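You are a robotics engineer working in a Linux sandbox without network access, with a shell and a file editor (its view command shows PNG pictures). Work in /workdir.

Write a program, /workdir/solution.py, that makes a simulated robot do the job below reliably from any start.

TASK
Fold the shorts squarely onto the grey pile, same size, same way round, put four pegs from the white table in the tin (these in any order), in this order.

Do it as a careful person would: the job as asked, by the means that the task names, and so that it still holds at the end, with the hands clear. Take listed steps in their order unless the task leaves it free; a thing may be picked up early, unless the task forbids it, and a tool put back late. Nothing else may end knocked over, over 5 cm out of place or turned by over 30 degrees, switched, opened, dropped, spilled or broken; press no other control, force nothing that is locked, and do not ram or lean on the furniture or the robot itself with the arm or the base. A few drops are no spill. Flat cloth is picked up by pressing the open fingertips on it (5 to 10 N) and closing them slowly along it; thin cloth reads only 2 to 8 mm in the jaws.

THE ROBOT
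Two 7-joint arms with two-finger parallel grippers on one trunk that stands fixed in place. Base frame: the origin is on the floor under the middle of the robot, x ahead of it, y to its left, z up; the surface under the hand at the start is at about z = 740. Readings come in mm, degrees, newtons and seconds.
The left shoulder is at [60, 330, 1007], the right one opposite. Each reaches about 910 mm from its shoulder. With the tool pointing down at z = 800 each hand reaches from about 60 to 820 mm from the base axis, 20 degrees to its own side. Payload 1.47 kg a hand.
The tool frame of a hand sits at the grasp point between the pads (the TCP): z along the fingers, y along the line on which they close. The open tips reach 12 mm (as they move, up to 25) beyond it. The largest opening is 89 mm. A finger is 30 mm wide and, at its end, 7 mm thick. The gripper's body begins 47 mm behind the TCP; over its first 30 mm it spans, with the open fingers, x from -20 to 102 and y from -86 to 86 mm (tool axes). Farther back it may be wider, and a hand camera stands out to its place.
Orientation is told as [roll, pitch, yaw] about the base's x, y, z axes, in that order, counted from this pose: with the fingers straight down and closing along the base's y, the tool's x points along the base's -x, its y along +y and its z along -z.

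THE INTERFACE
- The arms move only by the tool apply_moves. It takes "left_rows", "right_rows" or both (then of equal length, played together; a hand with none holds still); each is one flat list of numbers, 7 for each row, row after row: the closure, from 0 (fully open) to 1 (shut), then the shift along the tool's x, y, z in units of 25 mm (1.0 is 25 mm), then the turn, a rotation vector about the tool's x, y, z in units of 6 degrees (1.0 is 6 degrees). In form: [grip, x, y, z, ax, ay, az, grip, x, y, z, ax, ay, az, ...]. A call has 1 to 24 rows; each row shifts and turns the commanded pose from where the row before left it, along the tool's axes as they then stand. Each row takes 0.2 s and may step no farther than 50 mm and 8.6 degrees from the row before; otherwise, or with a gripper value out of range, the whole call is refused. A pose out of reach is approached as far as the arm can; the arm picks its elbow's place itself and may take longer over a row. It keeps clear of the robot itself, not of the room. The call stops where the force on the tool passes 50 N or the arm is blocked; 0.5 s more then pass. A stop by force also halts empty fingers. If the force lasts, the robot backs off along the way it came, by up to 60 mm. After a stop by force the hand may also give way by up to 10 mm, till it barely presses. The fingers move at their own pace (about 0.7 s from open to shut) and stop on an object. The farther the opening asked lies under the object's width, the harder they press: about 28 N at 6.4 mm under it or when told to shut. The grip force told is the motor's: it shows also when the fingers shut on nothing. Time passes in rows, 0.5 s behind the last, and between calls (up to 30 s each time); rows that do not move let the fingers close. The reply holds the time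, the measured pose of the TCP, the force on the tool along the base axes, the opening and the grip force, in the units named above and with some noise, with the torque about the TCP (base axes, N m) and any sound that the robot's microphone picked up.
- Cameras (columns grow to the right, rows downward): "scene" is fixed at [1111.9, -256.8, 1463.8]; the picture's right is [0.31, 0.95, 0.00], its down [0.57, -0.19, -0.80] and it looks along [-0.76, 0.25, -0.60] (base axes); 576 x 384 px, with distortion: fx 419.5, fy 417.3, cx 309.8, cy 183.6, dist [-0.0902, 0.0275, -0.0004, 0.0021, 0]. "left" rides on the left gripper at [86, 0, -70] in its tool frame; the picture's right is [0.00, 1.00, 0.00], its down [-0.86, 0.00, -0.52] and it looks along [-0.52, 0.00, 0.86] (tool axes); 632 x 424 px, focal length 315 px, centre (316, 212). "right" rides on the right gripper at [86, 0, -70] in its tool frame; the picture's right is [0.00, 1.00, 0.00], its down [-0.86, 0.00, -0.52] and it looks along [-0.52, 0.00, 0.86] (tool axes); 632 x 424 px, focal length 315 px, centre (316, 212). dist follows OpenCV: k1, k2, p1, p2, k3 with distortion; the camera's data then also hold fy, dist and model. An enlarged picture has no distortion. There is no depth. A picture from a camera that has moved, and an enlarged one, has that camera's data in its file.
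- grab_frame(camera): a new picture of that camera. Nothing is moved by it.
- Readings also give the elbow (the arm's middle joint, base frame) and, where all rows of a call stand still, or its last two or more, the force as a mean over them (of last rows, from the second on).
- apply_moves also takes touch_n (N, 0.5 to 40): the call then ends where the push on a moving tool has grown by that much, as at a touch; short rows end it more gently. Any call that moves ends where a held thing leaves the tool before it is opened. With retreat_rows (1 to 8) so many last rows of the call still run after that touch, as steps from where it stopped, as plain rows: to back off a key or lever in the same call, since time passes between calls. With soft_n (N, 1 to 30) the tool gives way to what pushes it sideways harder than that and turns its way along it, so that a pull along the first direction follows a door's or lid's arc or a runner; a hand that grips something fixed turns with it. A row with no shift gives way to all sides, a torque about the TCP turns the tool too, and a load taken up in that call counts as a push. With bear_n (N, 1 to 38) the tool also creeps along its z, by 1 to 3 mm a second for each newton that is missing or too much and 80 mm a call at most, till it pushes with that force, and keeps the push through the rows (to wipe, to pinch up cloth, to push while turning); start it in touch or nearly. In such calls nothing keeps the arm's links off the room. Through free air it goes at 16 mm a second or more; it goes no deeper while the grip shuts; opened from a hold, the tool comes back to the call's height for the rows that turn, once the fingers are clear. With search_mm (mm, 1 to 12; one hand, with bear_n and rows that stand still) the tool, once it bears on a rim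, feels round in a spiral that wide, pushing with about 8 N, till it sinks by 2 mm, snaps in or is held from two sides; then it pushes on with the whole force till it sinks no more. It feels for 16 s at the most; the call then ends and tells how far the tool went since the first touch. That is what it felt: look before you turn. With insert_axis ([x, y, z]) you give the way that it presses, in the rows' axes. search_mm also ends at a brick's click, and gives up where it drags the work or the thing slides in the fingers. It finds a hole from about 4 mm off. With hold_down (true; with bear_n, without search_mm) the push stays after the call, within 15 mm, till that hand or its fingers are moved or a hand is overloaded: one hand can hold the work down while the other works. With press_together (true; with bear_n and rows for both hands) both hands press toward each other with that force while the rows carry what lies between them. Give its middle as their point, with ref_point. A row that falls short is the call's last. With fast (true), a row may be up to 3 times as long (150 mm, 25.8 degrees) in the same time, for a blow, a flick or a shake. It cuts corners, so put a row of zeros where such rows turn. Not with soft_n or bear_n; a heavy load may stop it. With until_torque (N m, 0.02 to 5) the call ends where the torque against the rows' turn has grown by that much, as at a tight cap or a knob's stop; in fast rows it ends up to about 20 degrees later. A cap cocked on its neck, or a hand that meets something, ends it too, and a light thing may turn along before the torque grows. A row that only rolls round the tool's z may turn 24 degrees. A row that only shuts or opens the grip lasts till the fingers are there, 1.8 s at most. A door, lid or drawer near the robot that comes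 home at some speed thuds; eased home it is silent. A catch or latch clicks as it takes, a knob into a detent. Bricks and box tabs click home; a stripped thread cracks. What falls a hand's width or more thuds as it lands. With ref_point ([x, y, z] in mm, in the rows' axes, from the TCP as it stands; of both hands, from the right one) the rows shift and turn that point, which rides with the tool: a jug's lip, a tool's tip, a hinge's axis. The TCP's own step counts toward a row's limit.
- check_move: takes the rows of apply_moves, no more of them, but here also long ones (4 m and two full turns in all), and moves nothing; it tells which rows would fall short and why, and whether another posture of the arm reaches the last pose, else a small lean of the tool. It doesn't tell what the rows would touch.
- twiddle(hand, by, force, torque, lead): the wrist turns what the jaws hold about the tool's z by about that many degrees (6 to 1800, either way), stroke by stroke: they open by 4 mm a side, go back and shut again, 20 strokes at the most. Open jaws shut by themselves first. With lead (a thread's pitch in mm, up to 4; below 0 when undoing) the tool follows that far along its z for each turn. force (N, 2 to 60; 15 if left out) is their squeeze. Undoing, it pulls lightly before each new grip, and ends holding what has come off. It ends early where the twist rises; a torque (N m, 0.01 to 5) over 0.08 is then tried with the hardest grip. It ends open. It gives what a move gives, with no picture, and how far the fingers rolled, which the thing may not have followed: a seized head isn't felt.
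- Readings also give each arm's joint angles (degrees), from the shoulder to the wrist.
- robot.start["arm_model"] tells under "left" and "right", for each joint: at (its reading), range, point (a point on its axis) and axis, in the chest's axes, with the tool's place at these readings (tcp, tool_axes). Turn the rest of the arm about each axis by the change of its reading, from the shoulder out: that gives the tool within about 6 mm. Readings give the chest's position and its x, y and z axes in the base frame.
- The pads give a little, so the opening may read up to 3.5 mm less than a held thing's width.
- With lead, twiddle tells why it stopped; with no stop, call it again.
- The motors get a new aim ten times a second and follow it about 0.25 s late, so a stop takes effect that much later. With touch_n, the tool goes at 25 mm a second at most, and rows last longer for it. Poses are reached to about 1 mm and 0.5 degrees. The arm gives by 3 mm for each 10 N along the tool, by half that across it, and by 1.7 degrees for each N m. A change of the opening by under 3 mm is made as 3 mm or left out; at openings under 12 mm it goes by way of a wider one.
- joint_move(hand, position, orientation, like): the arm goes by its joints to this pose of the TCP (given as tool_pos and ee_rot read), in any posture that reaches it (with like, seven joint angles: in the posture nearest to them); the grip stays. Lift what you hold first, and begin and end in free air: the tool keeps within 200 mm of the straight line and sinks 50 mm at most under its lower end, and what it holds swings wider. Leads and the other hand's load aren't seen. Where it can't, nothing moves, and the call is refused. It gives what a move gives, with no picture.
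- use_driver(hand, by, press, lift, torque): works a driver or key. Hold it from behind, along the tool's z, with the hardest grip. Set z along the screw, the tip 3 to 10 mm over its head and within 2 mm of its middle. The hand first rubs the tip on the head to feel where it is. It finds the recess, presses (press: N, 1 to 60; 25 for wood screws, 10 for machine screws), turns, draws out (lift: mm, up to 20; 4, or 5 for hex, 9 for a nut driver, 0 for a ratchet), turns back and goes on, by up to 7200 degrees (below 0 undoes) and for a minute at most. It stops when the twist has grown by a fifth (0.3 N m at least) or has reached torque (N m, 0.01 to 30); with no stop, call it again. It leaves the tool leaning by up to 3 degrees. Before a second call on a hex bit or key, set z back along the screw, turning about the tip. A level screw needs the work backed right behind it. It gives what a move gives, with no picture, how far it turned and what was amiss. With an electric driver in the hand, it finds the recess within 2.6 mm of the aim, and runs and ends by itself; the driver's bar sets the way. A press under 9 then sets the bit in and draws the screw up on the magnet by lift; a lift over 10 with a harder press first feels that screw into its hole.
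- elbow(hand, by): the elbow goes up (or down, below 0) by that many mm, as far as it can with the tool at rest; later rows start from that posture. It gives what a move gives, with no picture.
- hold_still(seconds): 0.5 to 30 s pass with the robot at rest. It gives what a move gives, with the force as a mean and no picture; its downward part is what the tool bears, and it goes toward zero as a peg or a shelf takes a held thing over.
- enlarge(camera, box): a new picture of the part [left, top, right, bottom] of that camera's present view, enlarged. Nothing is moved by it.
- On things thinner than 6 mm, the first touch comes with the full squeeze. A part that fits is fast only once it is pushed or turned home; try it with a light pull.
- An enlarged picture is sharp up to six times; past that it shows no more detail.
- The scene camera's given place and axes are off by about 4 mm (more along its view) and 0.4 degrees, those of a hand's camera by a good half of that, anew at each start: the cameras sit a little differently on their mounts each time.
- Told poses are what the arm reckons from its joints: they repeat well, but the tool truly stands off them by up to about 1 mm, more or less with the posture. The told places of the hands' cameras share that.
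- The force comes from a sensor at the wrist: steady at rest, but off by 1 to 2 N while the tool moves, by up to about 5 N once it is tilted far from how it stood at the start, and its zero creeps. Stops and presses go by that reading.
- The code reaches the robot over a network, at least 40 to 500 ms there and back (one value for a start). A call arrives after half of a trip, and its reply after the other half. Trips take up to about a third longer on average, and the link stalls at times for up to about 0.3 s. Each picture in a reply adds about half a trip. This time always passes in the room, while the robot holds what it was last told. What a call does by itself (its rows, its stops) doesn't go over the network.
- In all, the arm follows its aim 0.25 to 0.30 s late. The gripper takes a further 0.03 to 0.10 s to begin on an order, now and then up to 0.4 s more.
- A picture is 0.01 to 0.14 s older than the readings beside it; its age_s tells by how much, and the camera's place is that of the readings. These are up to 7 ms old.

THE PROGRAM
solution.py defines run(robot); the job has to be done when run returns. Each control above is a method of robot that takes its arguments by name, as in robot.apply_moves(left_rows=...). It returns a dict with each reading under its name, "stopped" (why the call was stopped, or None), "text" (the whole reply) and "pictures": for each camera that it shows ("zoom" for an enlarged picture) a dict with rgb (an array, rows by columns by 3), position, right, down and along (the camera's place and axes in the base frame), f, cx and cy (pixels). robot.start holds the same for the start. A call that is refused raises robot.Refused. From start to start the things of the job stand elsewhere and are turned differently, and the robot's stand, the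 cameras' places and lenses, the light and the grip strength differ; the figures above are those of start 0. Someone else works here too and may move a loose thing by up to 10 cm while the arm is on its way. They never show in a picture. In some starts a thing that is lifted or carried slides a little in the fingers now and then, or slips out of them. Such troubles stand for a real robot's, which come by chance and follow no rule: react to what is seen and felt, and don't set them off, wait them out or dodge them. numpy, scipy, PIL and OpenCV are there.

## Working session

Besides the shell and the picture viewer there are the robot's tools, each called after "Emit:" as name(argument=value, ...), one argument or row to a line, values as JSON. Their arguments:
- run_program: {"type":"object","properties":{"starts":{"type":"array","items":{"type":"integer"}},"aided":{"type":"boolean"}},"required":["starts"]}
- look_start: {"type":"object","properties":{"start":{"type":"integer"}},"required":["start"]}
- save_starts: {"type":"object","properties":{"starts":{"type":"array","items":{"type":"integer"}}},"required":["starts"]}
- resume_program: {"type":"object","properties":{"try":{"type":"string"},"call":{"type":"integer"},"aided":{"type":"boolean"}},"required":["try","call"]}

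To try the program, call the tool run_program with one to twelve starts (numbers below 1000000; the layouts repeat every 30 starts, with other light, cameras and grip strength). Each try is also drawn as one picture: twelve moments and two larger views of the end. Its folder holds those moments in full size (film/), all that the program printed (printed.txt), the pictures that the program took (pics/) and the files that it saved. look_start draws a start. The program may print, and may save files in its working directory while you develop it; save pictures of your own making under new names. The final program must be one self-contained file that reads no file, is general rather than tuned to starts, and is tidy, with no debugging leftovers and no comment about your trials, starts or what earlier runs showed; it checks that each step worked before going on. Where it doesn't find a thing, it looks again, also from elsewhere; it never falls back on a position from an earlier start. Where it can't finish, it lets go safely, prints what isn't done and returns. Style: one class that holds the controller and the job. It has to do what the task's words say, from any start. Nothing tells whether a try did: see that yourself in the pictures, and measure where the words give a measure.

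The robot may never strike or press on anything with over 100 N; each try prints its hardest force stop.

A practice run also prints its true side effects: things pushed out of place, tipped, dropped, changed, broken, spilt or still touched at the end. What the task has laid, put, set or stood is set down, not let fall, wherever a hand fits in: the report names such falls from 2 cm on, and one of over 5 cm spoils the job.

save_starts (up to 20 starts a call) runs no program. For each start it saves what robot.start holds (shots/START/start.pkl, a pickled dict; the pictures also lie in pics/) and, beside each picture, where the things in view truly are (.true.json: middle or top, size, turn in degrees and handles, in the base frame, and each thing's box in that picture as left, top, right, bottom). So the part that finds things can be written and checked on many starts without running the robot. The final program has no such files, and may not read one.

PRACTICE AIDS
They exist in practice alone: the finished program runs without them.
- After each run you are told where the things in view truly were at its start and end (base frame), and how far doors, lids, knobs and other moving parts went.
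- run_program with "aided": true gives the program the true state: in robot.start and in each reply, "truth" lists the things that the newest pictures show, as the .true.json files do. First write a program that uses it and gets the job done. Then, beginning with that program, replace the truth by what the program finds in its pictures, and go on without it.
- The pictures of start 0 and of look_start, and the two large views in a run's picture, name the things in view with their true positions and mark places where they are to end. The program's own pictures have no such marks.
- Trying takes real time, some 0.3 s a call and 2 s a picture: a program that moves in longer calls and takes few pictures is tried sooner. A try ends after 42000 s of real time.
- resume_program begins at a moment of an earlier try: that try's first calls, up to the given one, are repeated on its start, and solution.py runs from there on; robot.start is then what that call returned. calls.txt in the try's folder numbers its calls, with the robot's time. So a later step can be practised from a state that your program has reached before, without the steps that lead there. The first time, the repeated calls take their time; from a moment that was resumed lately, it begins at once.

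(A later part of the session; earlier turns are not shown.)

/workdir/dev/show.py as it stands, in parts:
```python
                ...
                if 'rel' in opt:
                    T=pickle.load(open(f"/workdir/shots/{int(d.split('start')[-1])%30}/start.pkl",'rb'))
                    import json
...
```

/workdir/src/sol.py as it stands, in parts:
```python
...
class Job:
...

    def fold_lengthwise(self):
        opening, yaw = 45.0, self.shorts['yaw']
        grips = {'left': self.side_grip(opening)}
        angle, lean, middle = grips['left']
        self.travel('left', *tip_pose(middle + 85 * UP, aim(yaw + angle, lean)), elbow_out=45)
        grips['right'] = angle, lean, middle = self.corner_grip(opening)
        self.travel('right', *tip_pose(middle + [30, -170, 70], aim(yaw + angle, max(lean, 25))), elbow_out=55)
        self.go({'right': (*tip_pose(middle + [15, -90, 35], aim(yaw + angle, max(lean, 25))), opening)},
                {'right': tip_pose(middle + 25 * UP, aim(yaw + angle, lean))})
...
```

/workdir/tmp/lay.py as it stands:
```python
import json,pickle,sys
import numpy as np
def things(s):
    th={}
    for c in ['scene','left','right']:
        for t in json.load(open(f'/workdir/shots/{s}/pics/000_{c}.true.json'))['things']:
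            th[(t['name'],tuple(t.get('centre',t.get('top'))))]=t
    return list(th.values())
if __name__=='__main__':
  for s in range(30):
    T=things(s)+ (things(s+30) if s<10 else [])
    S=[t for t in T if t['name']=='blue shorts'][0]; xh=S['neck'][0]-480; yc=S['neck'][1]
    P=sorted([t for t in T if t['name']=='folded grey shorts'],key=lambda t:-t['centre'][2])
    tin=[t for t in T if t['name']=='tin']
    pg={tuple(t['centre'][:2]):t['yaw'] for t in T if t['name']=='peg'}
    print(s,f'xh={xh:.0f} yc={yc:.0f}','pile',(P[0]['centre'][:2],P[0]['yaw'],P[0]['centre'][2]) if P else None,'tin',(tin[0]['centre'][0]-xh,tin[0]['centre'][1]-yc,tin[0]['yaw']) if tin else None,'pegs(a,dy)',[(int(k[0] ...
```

View /workdir/tmp/a.png

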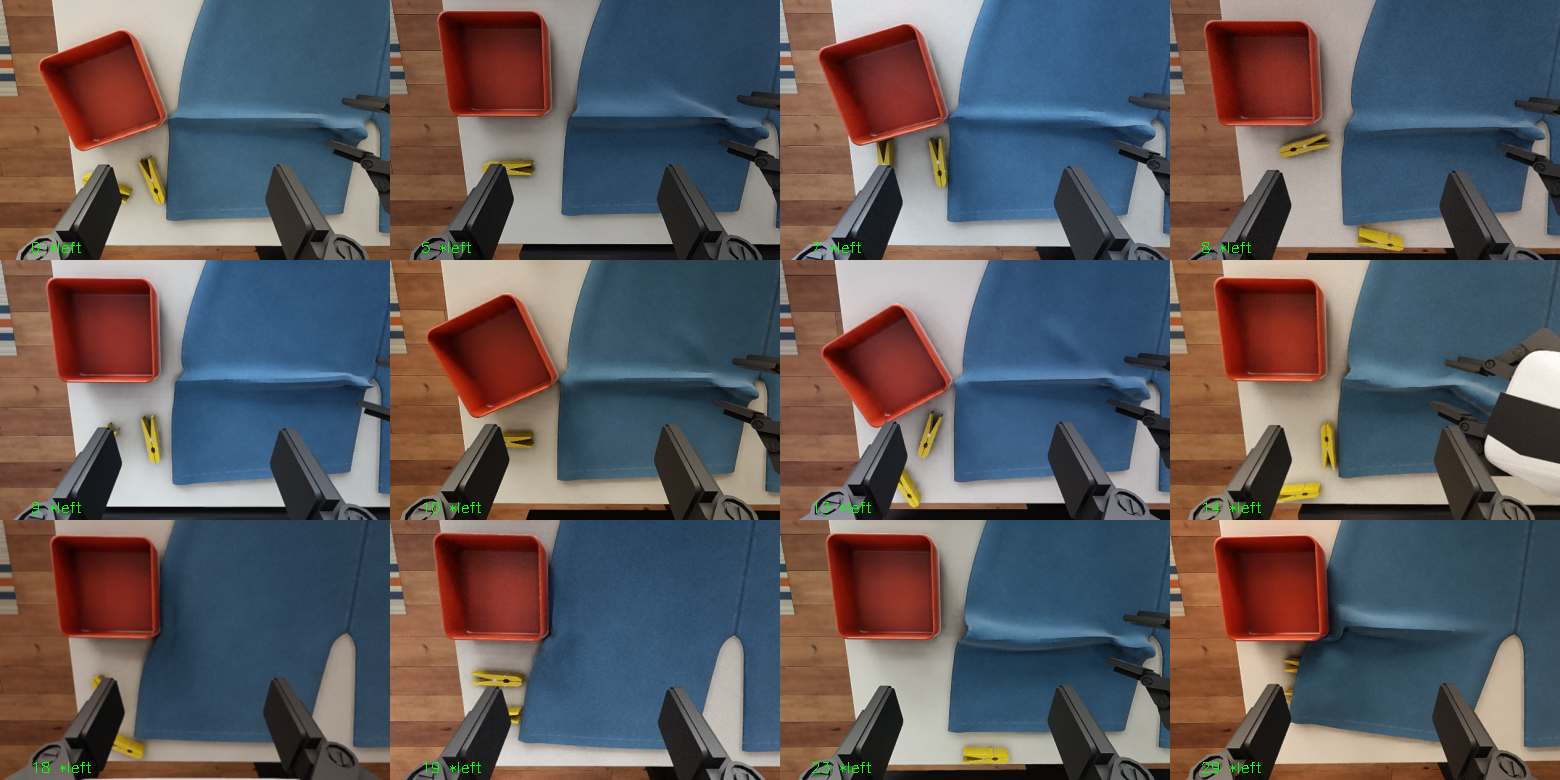

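```bash
cd /workdir; ls runs/011_start9/film; python - <<'EOF'
import cv2,glob,numpy as np
ims=[]
for s in (5,9,14,23):
    fs=sorted(glob.glob(f'runs/011_start{s}/film/*'))
    f=cv2.imread(f'runs/011_start{s}/film.png'); ims.append(f[600:,:640])
cv2.imwrite('tmp/a.png',np.vstack([np.hstack(ims[:2]),np.hstack(ims[2:])]))
EOF
```

```text
00_0s.png
01_7s.png
02_7s.png
03_14s.png
04_14s.png
05_19s.png
06_19s.png
07_21s.png
08_21s.png
09_27s.png
10_27s.png
11_27s.png
```

View /workdir/tmp/a.png

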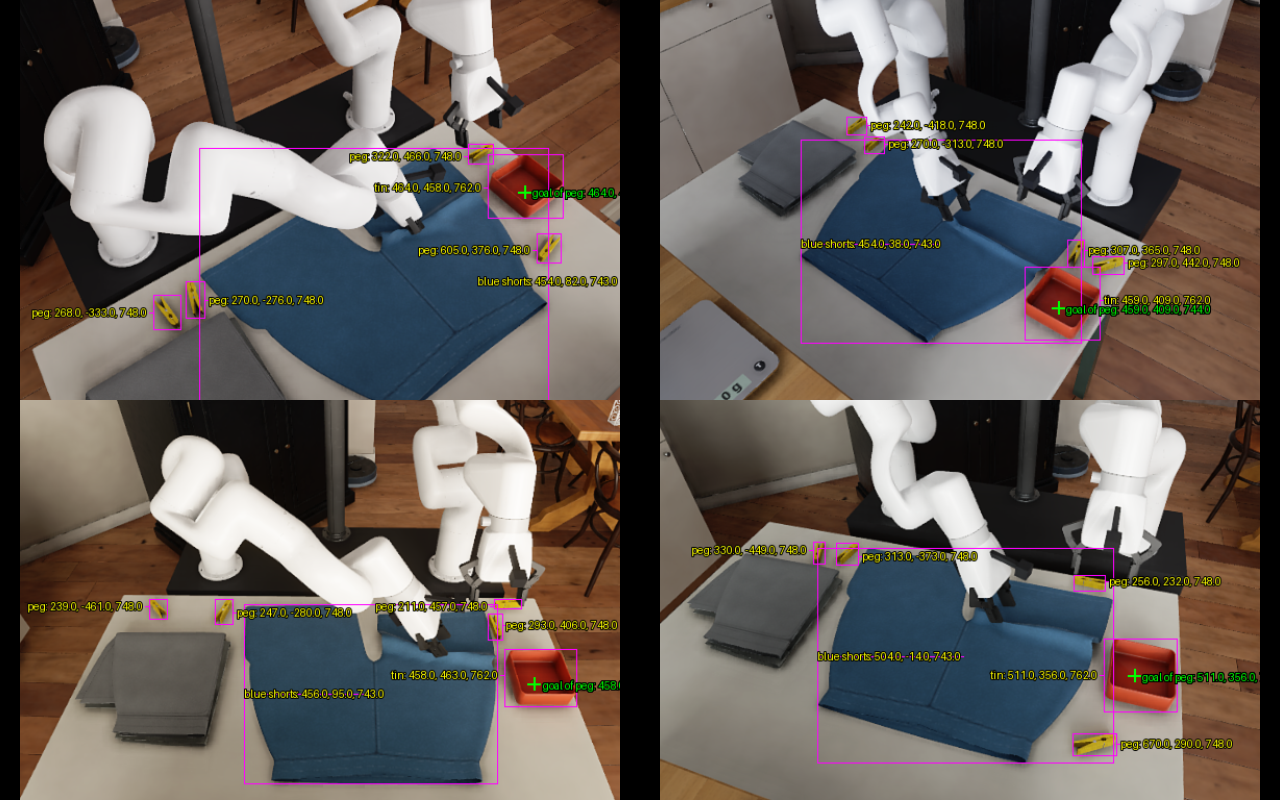

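```bash
cd /workdir; for s in 2 16 24 27; do echo "== $s"; grep -n "T shorts\|= measure_for\|= find_pile\|= misfit\|T folded\|= find_flat\|corner_grip\|take_crease \[\|= take_crease" runs/010_start$s/log.txt | cut -c1-200 | awk -F: '!seen[$2$3$4$5]++' | head -22; done; python dev/show.py 010 'o:measure_for_pile_left' 'o:measure_for_pile_right' 'o:misfit' only=2,16,24,27 rel=1 box=-50,550,-680,120 h=400 asp=1.33 z=760
```

```text
== 2
5:      T shorts [[275, 388, 745], [275, -247, 746], [755, -129, 746], [754, 265, 750]] [755.0, 70.0, 742.0] 757.0
11:      T folded [516.0, -395.0, 765.0] -89.0 0
12:      T folded [522.0, -389.0, 749.0] -91.0 0
22:   = find_flat_shorts {'centre': [276.5, 70.0], 'yaw': -0.3, 'hem': [[278.0, 384.0], [275.0, -244.0]], 'length': 476.5, 'width': 628.0, 'whole': np.True_}
26:   = corner_grip [75, 34, [289.9, 358.7, 743.0]]
44:      T shorts [[301, -211, 782], [277, -246, 744], [753, -123, 743], [740, -137, 756]] [751.0, 59.0, 760.0] 782.0
49:      T folded [516.0, -395.0, 764.0] -89.0 0
50:      T folded [522.0, -389.0, 748.0] -91.0 0
59:   = find_pile {'centre': [518.0, -395.4], 'yaw': 1.4, 'size': [272.0, 310.0], 'score': 0.5}
60:   = measure_for_pile {'centre': [514.5, -91.0], 'yaw': 0.2, 'size': [483.5, 310.4]}
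65:   = take_crease 25.0
69:      T shorts [[501, -520, 870], [542, -541, 848], [555, -423, 805], [586, -435, 830]] [615.0, -279.0, 824.0] 1076.0
74:      T folded [526.0, -391.0, 764.0] -93.0 0
75:      T folded [532.0, -385.0, 748.0] -95.0 0
77:      T shorts [[503, -521, 869], [541, -540, 848], [555, -424, 804], [590, -434, 830]] [616.0, -281.0, 824.0] 1076.0
84:   = find_pile {'centre': [527.0, -397.4], 'yaw': -2.4, 'size': [272.0, 310.0], 'score': 0.6}
90:      T shorts [[557, -527, 774], [585, -542, 771], [647, -437, 775], [631, -442, 805]] [644.0, -254.0, 796.0] 805.0
98:   = misfit [20.6, -10.8, -16.7, 1.8]
== 16
5:      T shorts [[375, 338, 745], [375, -298, 745], [855, -179, 746], [854, 215, 750]] [855.0, 20.0, 742.0] 757.0
11:      T folded [645.0, -452.0, 764.0] -90.0 0
12:      T folded [650.0, -446.0, 748.0] -93.0 0
22:   = find_flat_shorts {'centre': [379.0, 20.5], 'yaw': -0.4, 'hem': [[379.0, 336.0], [379.0, -295.0]], 'length': 475.0, 'width': 631.0, 'whole': np.True_}
26:   = corner_grip [75, 40, [390.9, 310.7, 743.0]]
44:      T shorts [[391, -246, 771], [375, -293, 744], [854, -174, 744], [835, -204, 752]] [852.0, -8.0, 764.0] 778.0
59:   = find_pile {'centre': [645.0, -451.2], 'yaw': -1.2, 'size': [272.0, 310.0], 'score': 0.6}
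60:   = measure_for_pile {'centre': [607.9, -143.5], 'yaw': 0.4, 'size': [495.3, 302.1]}
65:   = take_crease 25.0
69:      T shorts [[632, -509, 913], [713, -565, 877], [713, -459, 824], [767, -434, 881]] [745.0, -306.0, 832.0] 1109.0
77:      T shorts [[635, -509, 911], [716, -564, 877], [716, -458, 824], [771, -433, 883]] [748.0, -304.0, 833.0] 1110.0
84:   = find_pile {'centre': [642.0, -446.2], 'yaw': -3.4, 'size': [272.0, 310.0], 'score': 0.5}
90:      T shorts [[660, -529, 773], [730, -566, 769], [782, -472, 775], [746, -501, 806]] [775.0, -312.0, 799.0] 811.0
95:      T folded [644.0, -452.0, 764.0] -90.0 0
98:   = misfit [15.8, -31.2, 2.0, 2.2]
== 24
5:      T shorts [[225, 488, 744], [226, -148, 745], [705, -29, 745], [704, 366, 750]] [705.0, 170.0, 742.0] 757.0
11:      T folded [466.0, -295.0, 765.0] -89.0 0
12:      T folded [472.0, -289.0, 749.0] -91.0 0
22:   = find_flat_shorts {'centre': [225.5, 172.5], 'yaw': -0.2, 'hem': [[227.0, 489.0], [224.0, -144.0]], 'length': 480.0, 'width': 633.0, 'whole': np.True_}
26:   = corner_grip [95, 42, [239.4, 468.1, 743.0]]
44:      T shorts [[206, -100, 784], [227, -153, 743], [699, -20, 744], [678, -55, 752]] [687.0, 141.0, 767.0] 787.0
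49:      T folded [466.0, -295.0, 764.0] -89.0 0
50:      T folded [472.0, -289.0, 748.0] -91.0 0
59:   = find_pile {'centre': [454.0, -294.3], 'yaw': 1.8, 'size': [272.0, 310.0], 'score': 0.4}
60:   = measure_for_pile {'centre': [440.6, 3.9], 'yaw': 4.6, 'size': [530.5, 277.5]}
66:   = take_crease 25.0
70:      T shorts [[423, -389, 839], [484, -412, 845], [482, -314, 805], [512, -354, 843]] [532.0, -167.0, 824.0] 1078.0
75:      T folded [484.0, -288.0, 764.0] -96.0 0
76:      T folded [490.0, -282.0, 748.0] -99.0 0
78:      T shorts [[432, -394, 837], [488, -413, 846], [490, -314, 805], [518, -355, 844]] [534.0, -166.0, 824.0] 1078.0
85:   = find_pile {'centre': [483.0, -294.3], 'yaw': -5.6, 'size': [272.0, 310.0], 'score': 0.5}
91:      T shorts [[520, -392, 773], [553, -411, 805], [608, -322, 776], [579, -362, 788]] [611.0, -170.0, 800.0] 811.0
99:   = misfit [18.6, -26.5, -11.1, 6.5]
== 27
5:      T shorts [[225, 488, 743], [226, -148, 744], [705, -29, 745], [704, 366, 749]] [705.0, 170.0, 742.0] 756.0
11:      T folded [466.0, -296.0, 765.0] -89.0 0
12:      T folded [472.0, -289.0, 749.0] -91.0 0
22:   = find_flat_shorts {'centre': [226.0, 170.0], 'yaw': -0.6, 'hem': [[226.0, 482.0], [226.0, -142.0]], 'length': 480.0, 'width': 624.0, 'whole': np.True_}
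26:   = corner_grip [95, 40, [238.2, 461.0, 743.0]]
44:      T shorts [[230, -138, 761], [225, -144, 742], [704, -23, 743], [688, -41, 753]] [702.0, 155.0, 761.0] 764.0
49:      T folded [466.0, -296.0, 764.0] -89.0 0
50:      T folded [472.0, -289.0, 748.0] -91.0 0
59:   = find_pile {'centre': [468.1, -292.8], 'yaw': 1.0, 'size': [272.0, 310.0], 'score': 0.6}
60:   = measure_for_pile {'centre': [464.1, 11.7], 'yaw': -0.8, 'size': [487.5, 314.1]}
65:   = take_crease 25.0
69:      T shorts [[473, -435, 858], [509, -437, 859], [506, -329, 800], [531, -347, 824]] [564.0, -170.0, 820.0] 1075.0
74:      T folded [480.0, -290.0, 764.0] -94.0 0
75:      T folded [485.0, -284.0, 748.0] -97.0 0
77:      T shorts [[462, -434, 860], [496, -437, 858], [498, -328, 800], [522, -346, 823]] [558.0, -170.0, 818.0] 1075.0
84:   = find_pile {'centre': [480.1, -293.8], 'yaw': -4.1, 'size': [272.0, 310.0], 'score': 0.7}
90:      T shorts [[515, -437, 774], [540, -437, 781], [608, -328, 775], [592, -348, 790]] [608.0, -155.0, 796.0] 805.0
98:   = misfit [14.4, -17.4, -8.8, 4.5]Traceback (most recent call last):
  File "/workdir/dev/show.py", line 24, in <module>
    S=[t for t in json.load(open(glob.glob(f"/workdir/shots/{int(d.split('start')[-1])%30}/pics/*scene.true.json")[0])) if t['name']=='blue shorts'][0]
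                                                                                                                           ~^^^^^^^^
TypeError: string indices must be integers, not 'str'
```

View /workdir/tmp/a.png

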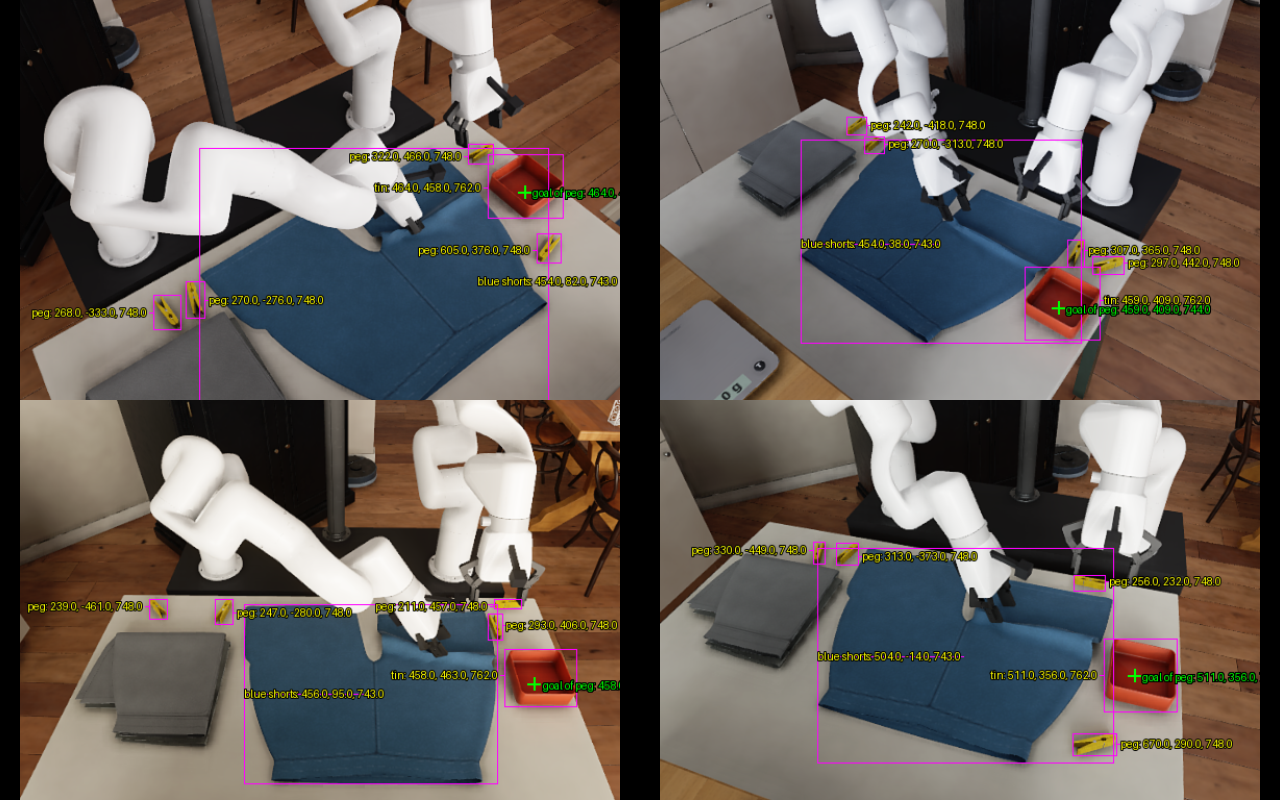

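```bash
cd /workdir; python tmp/lay.py | sed -E 's/^([0-9]+) xh=([0-9]+) yc=(-?[0-9]+).*/\1 \2 \3/' > tmp/lay.txt; python - <<'EOF'
s=open('dev/show.py').read()
a=s.index("                    T=pickle"); b=s.index("                res=max")
s=s[:a]+"                    _,xh,yc=np.loadtxt('/workdir/tmp/lay.txt')[int(d.split('start')[-1])%30]; b=[b[0]+xh,b[1]+xh,b[2]+yc,b[3]+yc]\n"+s[b:]
open('dev/show.py','w').write(s)
EOF
python dev/show.py 010 'o:measure_for_pile_left' 'o:measure_for_pile_right' 'o:misfit' only=2,16,24,27 rel=1 box=-50,550,-680,120 h=400 asp=1.33 z=760
```

```text
(no output)
```

View /workdir/tmp/a.png

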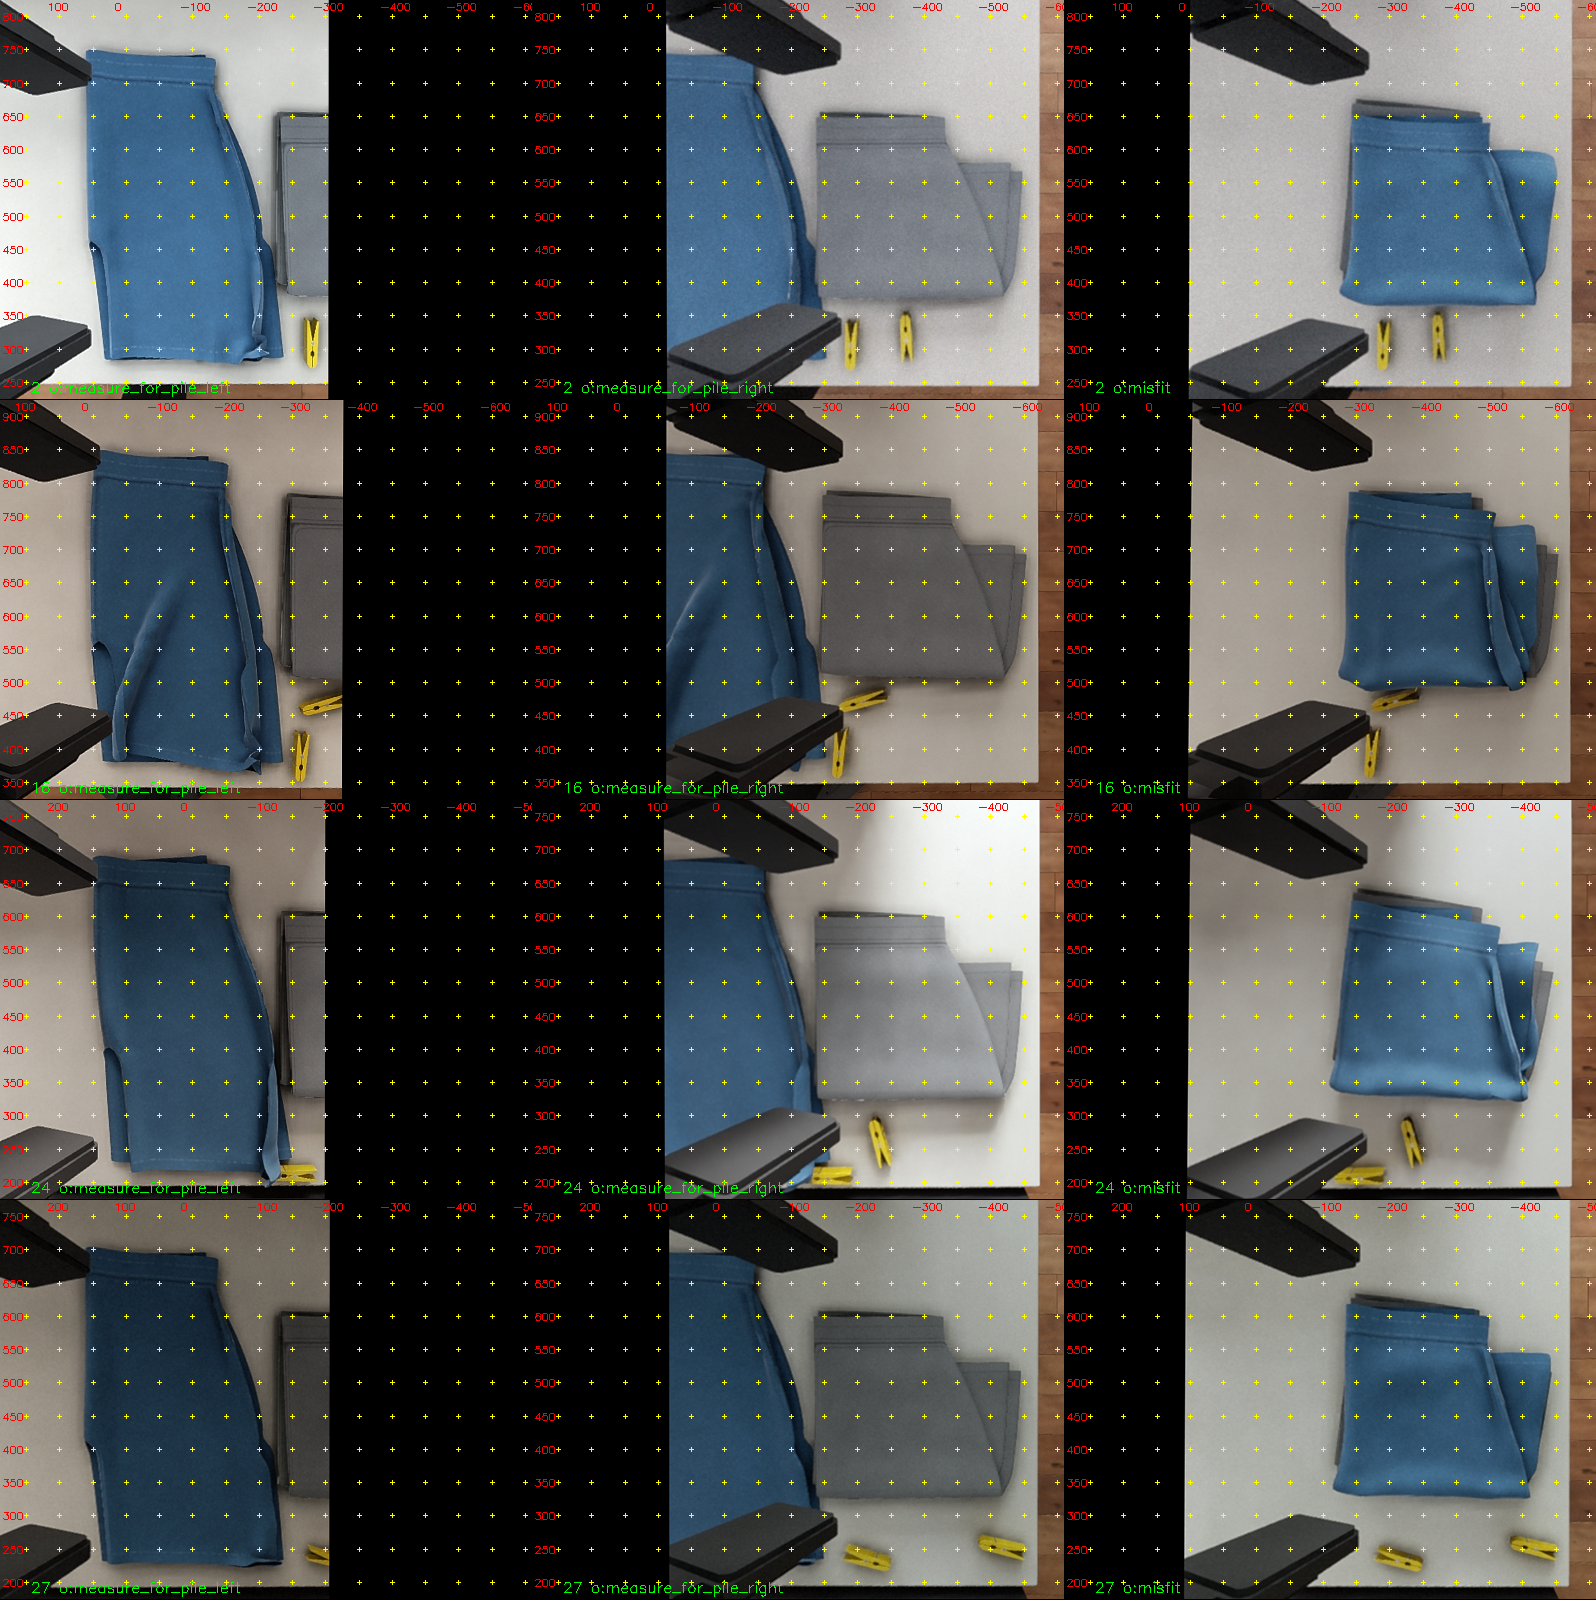

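```bash
cd /workdir; for s in 2 16 24 27; do echo "== $s"; grep "fold_lengthwise" runs/010_start$s/log.txt | sed -n '6p;9,16p' | sed -e 's/ q=\[[^]]*\]//g; s/fold_lengthwise//; s/hand out of reach.*(row/(/' | cut -c1-200; done; python dev/show.py 009 f3 gl gr h=210 cols=6 only=2,3,12,16,17,26,27,28; for s in 2 3 12 16 17 26 27 28; do head -1 runs/009_start$s/log.txt; grep -m1 "close" runs/009_start$s/log.txt | grep -o "gap=[0-9.]*" | tr '\n' ' '; done
```

```text
== 2
[10] >take_edge>pinch t=22.1  | r [310,361,743] f=[0,-2,7] gap=3.5
[13] >take_edge>pinch t=25.7  | l [666,284,741] f=[-2,0,8] gap=45.1
[14] >take_edge>pinch t=28.1  | l [660,268,742] f=[-1,1,6] gap=3.1
[15]  t=31.7  | l [658,67,935] f=[-1,0,0] gap=3.1 | r [302,66,1021] f=[1,0,-1] gap=3.1
[16]  t=37.1  | l [653,-88,780] f=[-4,-1,0] gap=3.1 | r [306,-163,796] f=[3,1,0] gap=2.8
[17]  t=38.1  | l [649,-115,755] f=[-4,-1,1] gap=3.1 | r [308,-200,759] f=[4,3,2] gap=2.8
[18]  t=41.9  | l [649,-147,824] f=[1,0,0] gap=30.4 | r [272,-210,827] f=[0,0,0] gap=29.7
== 16
[10] >take_edge>pinch t=27.5  | r [410,315,743] f=[-1,0,7] gap=5.1
[13] >take_edge>pinch t=31.6  | l [767,233,741] f=[-2,0,7] gap=45.6
[14] >take_edge>pinch t=34.3  | l [762,217,742] f=[-1,2,7] gap=3.2
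[15]  t=37.9  | l [750,21,929] f=[-1,-1,0] gap=3.2 | r [402,15,1023] f=[2,0,0] gap=2.9
[16]  t=43.7  | l [748,-138,776] f=[-4,-2,0] gap=3.2 | r [409,-216,797] f=[5,2,0] gap=3.2
[17]  t=44.9  | l [749,-164,752] f=[-4,-1,2] gap=3.2 | r [410,-255,758] f=[5,2,2] gap=2.9
[18]  t=48.6  | l [752,-198,821] f=[2,-1,0] gap=30.4 | r [374,-265,827] f=[0,0,0] gap=29.6
== 24
[10] >take_edge>pinch t=21.1  | r [258,481,743] f=[-1,-2,5] gap=5.1
[13] >take_edge>pinch t=24.6  | l [618,388,741] f=[-2,0,8] gap=45.9
[14] >take_edge>pinch t=27.0  | l [612,372,742] f=[0,1,6] gap=3.1
[15]  t=31.3  | l [610,171,936] f=[-1,0,0] gap=3.1 | r [251,168,1039] f=[2,0,-1] gap=5.1
[16]  t=36.8  | l [604,9,782] f=[-11,-4,0] gap=3.1 | r [259,-74,801] f=[12,4,-1] gap=3.1
[17]  t=38.0  | l [603,-18,756] f=[-13,-5,2] gap=3.1 | r [262,-106,760] f=[14,6,0] gap=2.7
[18]  t=42.3  | l [610,-46,827] f=[0,0,0] gap=29.9 | r [221,-106,826] f=[0,0,0] gap=29.9
== 27
[10] >take_edge>pinch t=22.8  | r [256,472,744] f=[-2,-1,7] gap=6.7
[13] >take_edge>pinch t=26.2  | l [620,380,740] f=[-3,0,8] gap=46.1
[14] >take_edge>pinch t=28.7  | l [614,364,742] f=[0,2,6] gap=5.2
[15]  t=33.1  | l [612,166,933] f=[-1,0,0] gap=3.2 | r [247,165,1032] f=[0,0,-1] gap=5.2
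[16]  t=38.6  | l [609,10,783] f=[-4,-1,0] gap=3.2 | r [250,-73,799] f=[4,1,0] gap=5.5
[17]  t=40.8  | l [609,-16,759] f=[-1,0,0] gap=3.2 | r [250,-106,756] f=[0,0,1] gap=3.2
[18]  t=43.1  | l [609,-51,829] f=[0,0,0] gap=30.4 | r [215,-104,826] f=[0,0,0] gap=29.9
2 {}
gap=3.1 gap=3.1 3 {'aF': 330, 'gap2': 65, 'force': 14}
gap=0.0 gap=0.0 12 {'aF': 450, 'lean': 30, 'dx': 0}
gap=0.0 gap=0.0 16 {'aF': 380, 'dx': -30}
gap=0.0 gap=0.0 17 {'aF': 350, 'gap2': 80, 'dx': -30}
gap=3.3 gap=3.5 26 {'aF': 330, 'gap': 36, 'far': 880, 'dx': -40}
gap=4.8 gap=4.1 27 {'aF': 420, 'gap': 36}
gap=0.0 gap=0.0 28 {'k': -10, 'k2': 25, 'iR': 22}
gap=3.2 gap=4.3 
```

View /workdir/tmp/a.png

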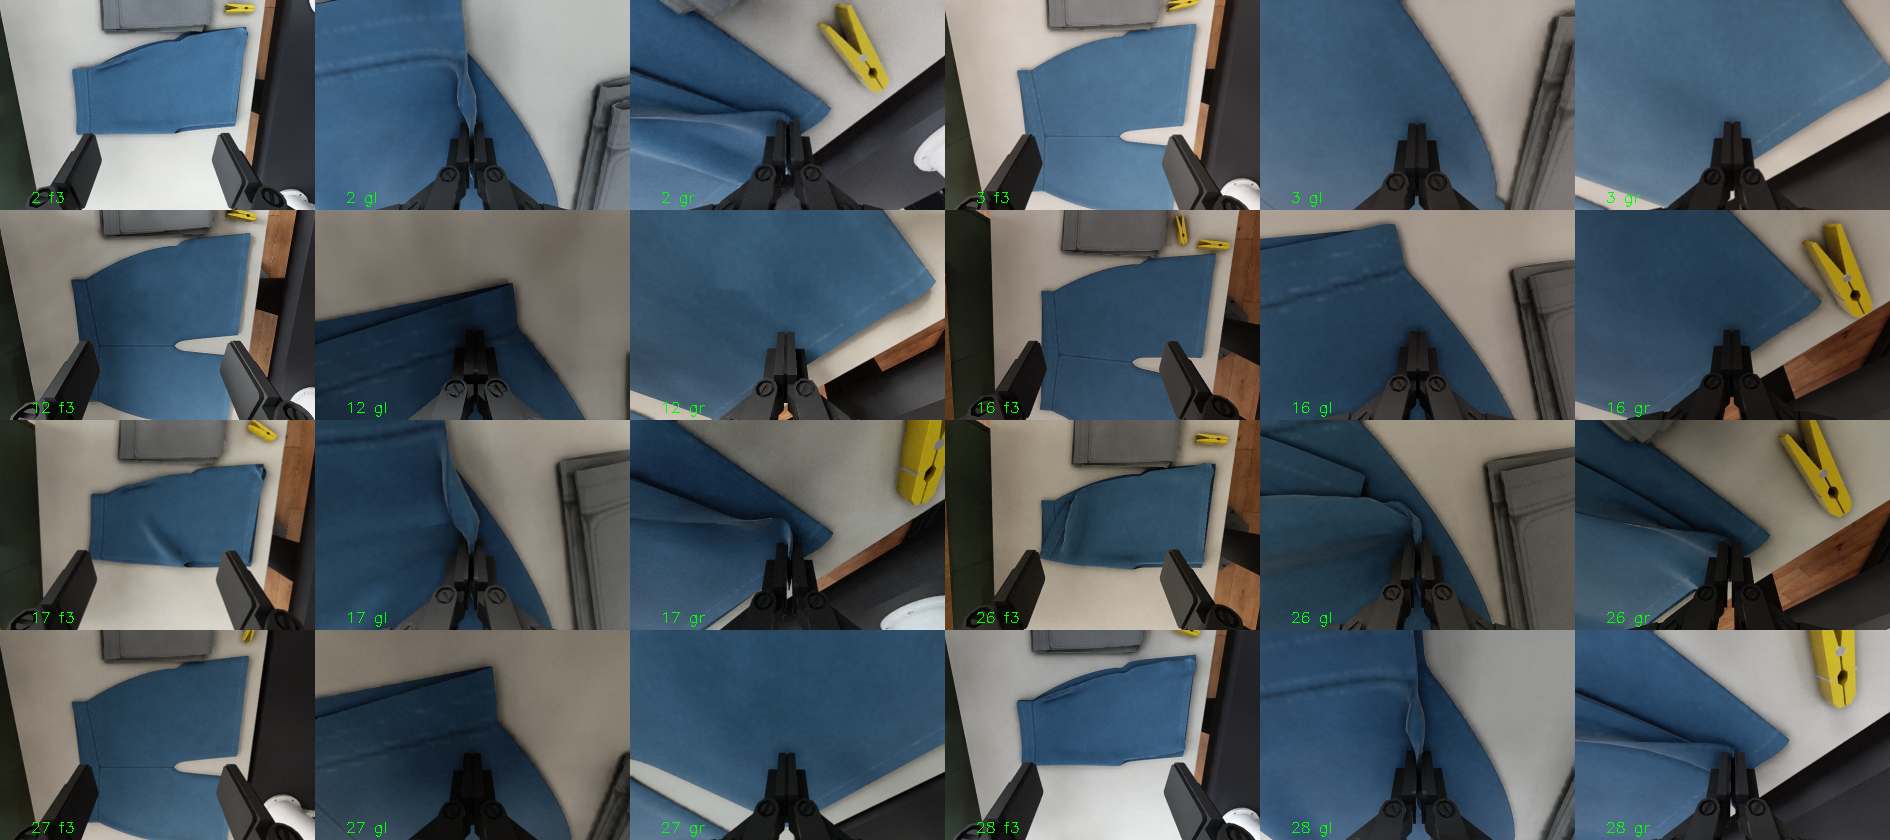

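```bash
cd /workdir; f(){ sed -e 's/gather_pegs>//; s/hand out of reach, approached as far as the arm can: row [0-9]* (row/(/' | cut -c1-$1; }; echo == 27; sed -n '/= misfit/,$p' runs/010_start27/log.txt | grep -v "^ *T" | sed -n '2,34p' | f 210; echo == 24; sed -n '/= misfit/,$p' runs/010_start24/log.txt | grep -v "^ *T" | tail -22 | f 170;  python dev/show.py 010 'locate_tin_left#0' 'locate_tin_left#1' 'locate_tin_left#2' 'locate_tin_scene#0' only=24 h=260
```

```text
== 27
[37] park t=84.3  | l [419,400,995] f=[0,0,0] gap=88.7 q=[0,-34,-10,142,-4,56,-7]
[38] gather_pegs JM t=87.6  | r [307,-251,1063] f=[0,0,0] gap=88.7 q=[27,-61,0,147,-11,75,28]
[39] gather_pegs pic right
   = find_tin None
   = loose_pegs [{'centre': [225.4, -214.1], 'size': [70.4, 18.9], 'yaw': 74.4, 'whole': True}, {'centre': [244.0, -418.9], 'size': [67.7, 19.4], 'yaw': 76.6, 'whole': True}]
[40] pick_peg>hover JM t=91.8  | r [226,-214,852] f=[0,0,0] gap=88.7 q=[-84,89,125,167,-55,97,11]
[41] pick_peg>hover t=92.7  | r [226,-213,852] f=[0,0,0] gap=60.0 q=[-84,89,125,167,-54,97,11]
[42] pick_peg pic right
   = find_tin None
   = loose_pegs [{'centre': [244.8, -428.6], 'size': [66.7, 18.2], 'yaw': 82.2, 'whole': True}, {'centre': [227.4, -217.5], 'size': [71.6, 18.7], 'yaw': 74.7, 'whole': True}]
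[43] pick_peg t=94.3  | r [231,-210,764] f=[-1,0,1] gap=36.0 q=[-82,82,101,168,-72,88,11]
[44] pick_peg t=96.2  | r [229,-210,746] f=[0,0,0] gap=36.0 q=[-81,100,93,168,-83,104,14]
[45] pick_peg t=98.6  | r [229,-211,745] f=[0,0,3] gap=16.8 q=[-81,110,92,168,-87,113,14]
[46] pick_peg t=100.1  | r [233,-208,852] f=[0,0,0] gap=16.8 q=[-72,96,120,160,-57,109,18]
   = pick_peg True
[47] set_down t=103.1  | r [336,67,756] f=[0,0,0] gap=16.8 q=[-15,73,85,119,-78,78,102]
[48] set_down t=104.2  | r [334,66,749] f=[0,0,0] gap=16.8 q=[-15,74,84,120,-79,77,102]
[49] set_down t=105.4 stopped in row 3 (right hand): the force on the tool changed by as much as was asked; the  | r [334,66,748] f=[0,0,0] gap=16.8 q=[-15,74,84,120,-79,77,102]
[50] set_down t=106.5  | r [334,66,748] f=[0,0,0] gap=28.4 q=[-15,74,84,120,-79,77,102]
[51] set_down t=107.8  | r [335,66,817] f=[0,0,0] gap=28.4 q=[-17,69,92,118,-71,82,100]
   = set_down True
[52] pick_peg>hover JM t=111.1  | r [244,-420,852] f=[0,0,0] gap=28.4 q=[-143,91,124,166,-56,99,130]
[53] pick_peg>hover t=112.5  | r [244,-418,852] f=[0,0,0] gap=59.7 q=[-142,91,124,166,-56,99,129]
[54] pick_peg pic right
   = find_tin None
   = loose_pegs [{'centre': [247.9, -418.5], 'size': [72.0, 18.9], 'yaw': 75.7, 'whole': True}]
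[55] pick_peg t=114.6  | r [249,-421,764] f=[0,0,0] gap=35.7 q=[-138,108,97,168,-83,112,135]
[56] pick_peg t=115.5  | r [249,-420,764] f=[-1,0,0] gap=35.7 q=[-138,108,97,168,-83,112,135] !! right hand : row 1 (row 1: the arm would meet the robot's body; short by 5.0 mm and 0.0 degrees)
[57] pick_peg t=116.8  | r [252,-421,853] f=[-1,0,0] gap=35.7 q=[-130,97,120,161,-59,109,138]
   = pick_peg False
[58] park t=120.2  | r [419,-400,994] f=[-1,-1,0] gap=35.7 q=[-90,95,135,134,-71,114,46]
[59] gather_pegs JM t=123.2  | l [431,438,1063] f=[-1,0,0] gap=88.7 q=[-8,-30,1,130,-18,67,58]
[60] gather_pegs pic left
== 24
[66] pick_peg>hover t=137.1  | l [281,-11,852] f=[0,0,0] gap=59.8 q=[42,-5,15,138,2,47,-87]
[67] pick_peg pic left
   = find_tin None
   = loose_pegs [{'centre': [432.5, 69.0], 'size': [73.0, 18.0], 'yaw': 1.4, 'whole': True}, {'centre': [276.5, -11.5], 'size': [71.3, 18.7], 'yaw': 32.0, 'whole': True}]
[68] pick_peg t=139.4  | l [276,-12,765] f=[0,0,0] gap=36.0 q=[42,7,15,143,-4,30,-88]
[69] pick_peg t=141.1  | l [276,-12,743] f=[0,0,0] gap=36.0 q=[42,11,15,143,-6,27,-86]
[70] pick_peg t=142.8  | l [277,-11,743] f=[0,0,0] gap=16.7 q=[42,11,15,143,-6,26,-86]
[71] pick_peg t=144.3  | l [277,-12,853] f=[0,0,0] gap=16.7 q=[41,-5,17,139,2,46,-92]
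   = pick_peg True
[72] put_in_tin>locate_tin t=147.9  | l [494,381,902] f=[0,0,0] gap=16.7 q=[119,-95,-60,114,-86,137,-175] !! left hand o: row 11 (row 11: joint 7 at its end (1 is at the 
[73] put_in_tin>locate_tin pic left
   = find_tin {'centre': [562.5, 574.4], 'size': [117.2, 117.0], 'yaw': -79.4, 'whole': False}
[74] put_in_tin>locate_tin t=149.1  | l [493,382,903] f=[0,0,0] gap=16.7 q=[122,-100,-56,114,-89,142,-175] !! left hand o: row 1 (row 1: joint 7 at its end (1 is at the s
[75] put_in_tin>locate_tin pic left
   = find_tin {'centre': [562.2, 574.0], 'size': [117.6, 117.1], 'yaw': -79.2, 'whole': False}
[76] put_in_tin>locate_tin t=150.3  | l [493,382,903] f=[0,0,0] gap=16.7 q=[122,-99,-56,114,-89,142,-175] !! left hand o: row 1 (row 1: joint 7 at its end (1 is at the sh
[77] put_in_tin>locate_tin pic left
   = find_tin {'centre': [562.3, 573.8], 'size': [117.1, 117.0], 'yaw': -79.1, 'whole': False}
[78] put_in_tin>locate_tin t=151.4  | l [493,382,903] f=[0,0,0] gap=16.7 q=[122,-100,-56,114,-89,142,-175] !! left hand o: row 1 (row 1: joint 7 at its end (1 is at the s
[79] put_in_tin>locate_tin pic left
   = find_tin {'centre': [562.3, 573.9], 'size': [117.2, 117.1], 'yaw': -79.1, 'whole': False}
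[80] let_go t=154.0  | l [494,382,983] f=[0,0,0] gap=39.4 q=[127,-91,-49,104,-83,146,-175] | r [419,-400,1073] f=[0,0,0] gap=39.4 q=[-130,49,140,127,-34,80,20] !! heard: 
```

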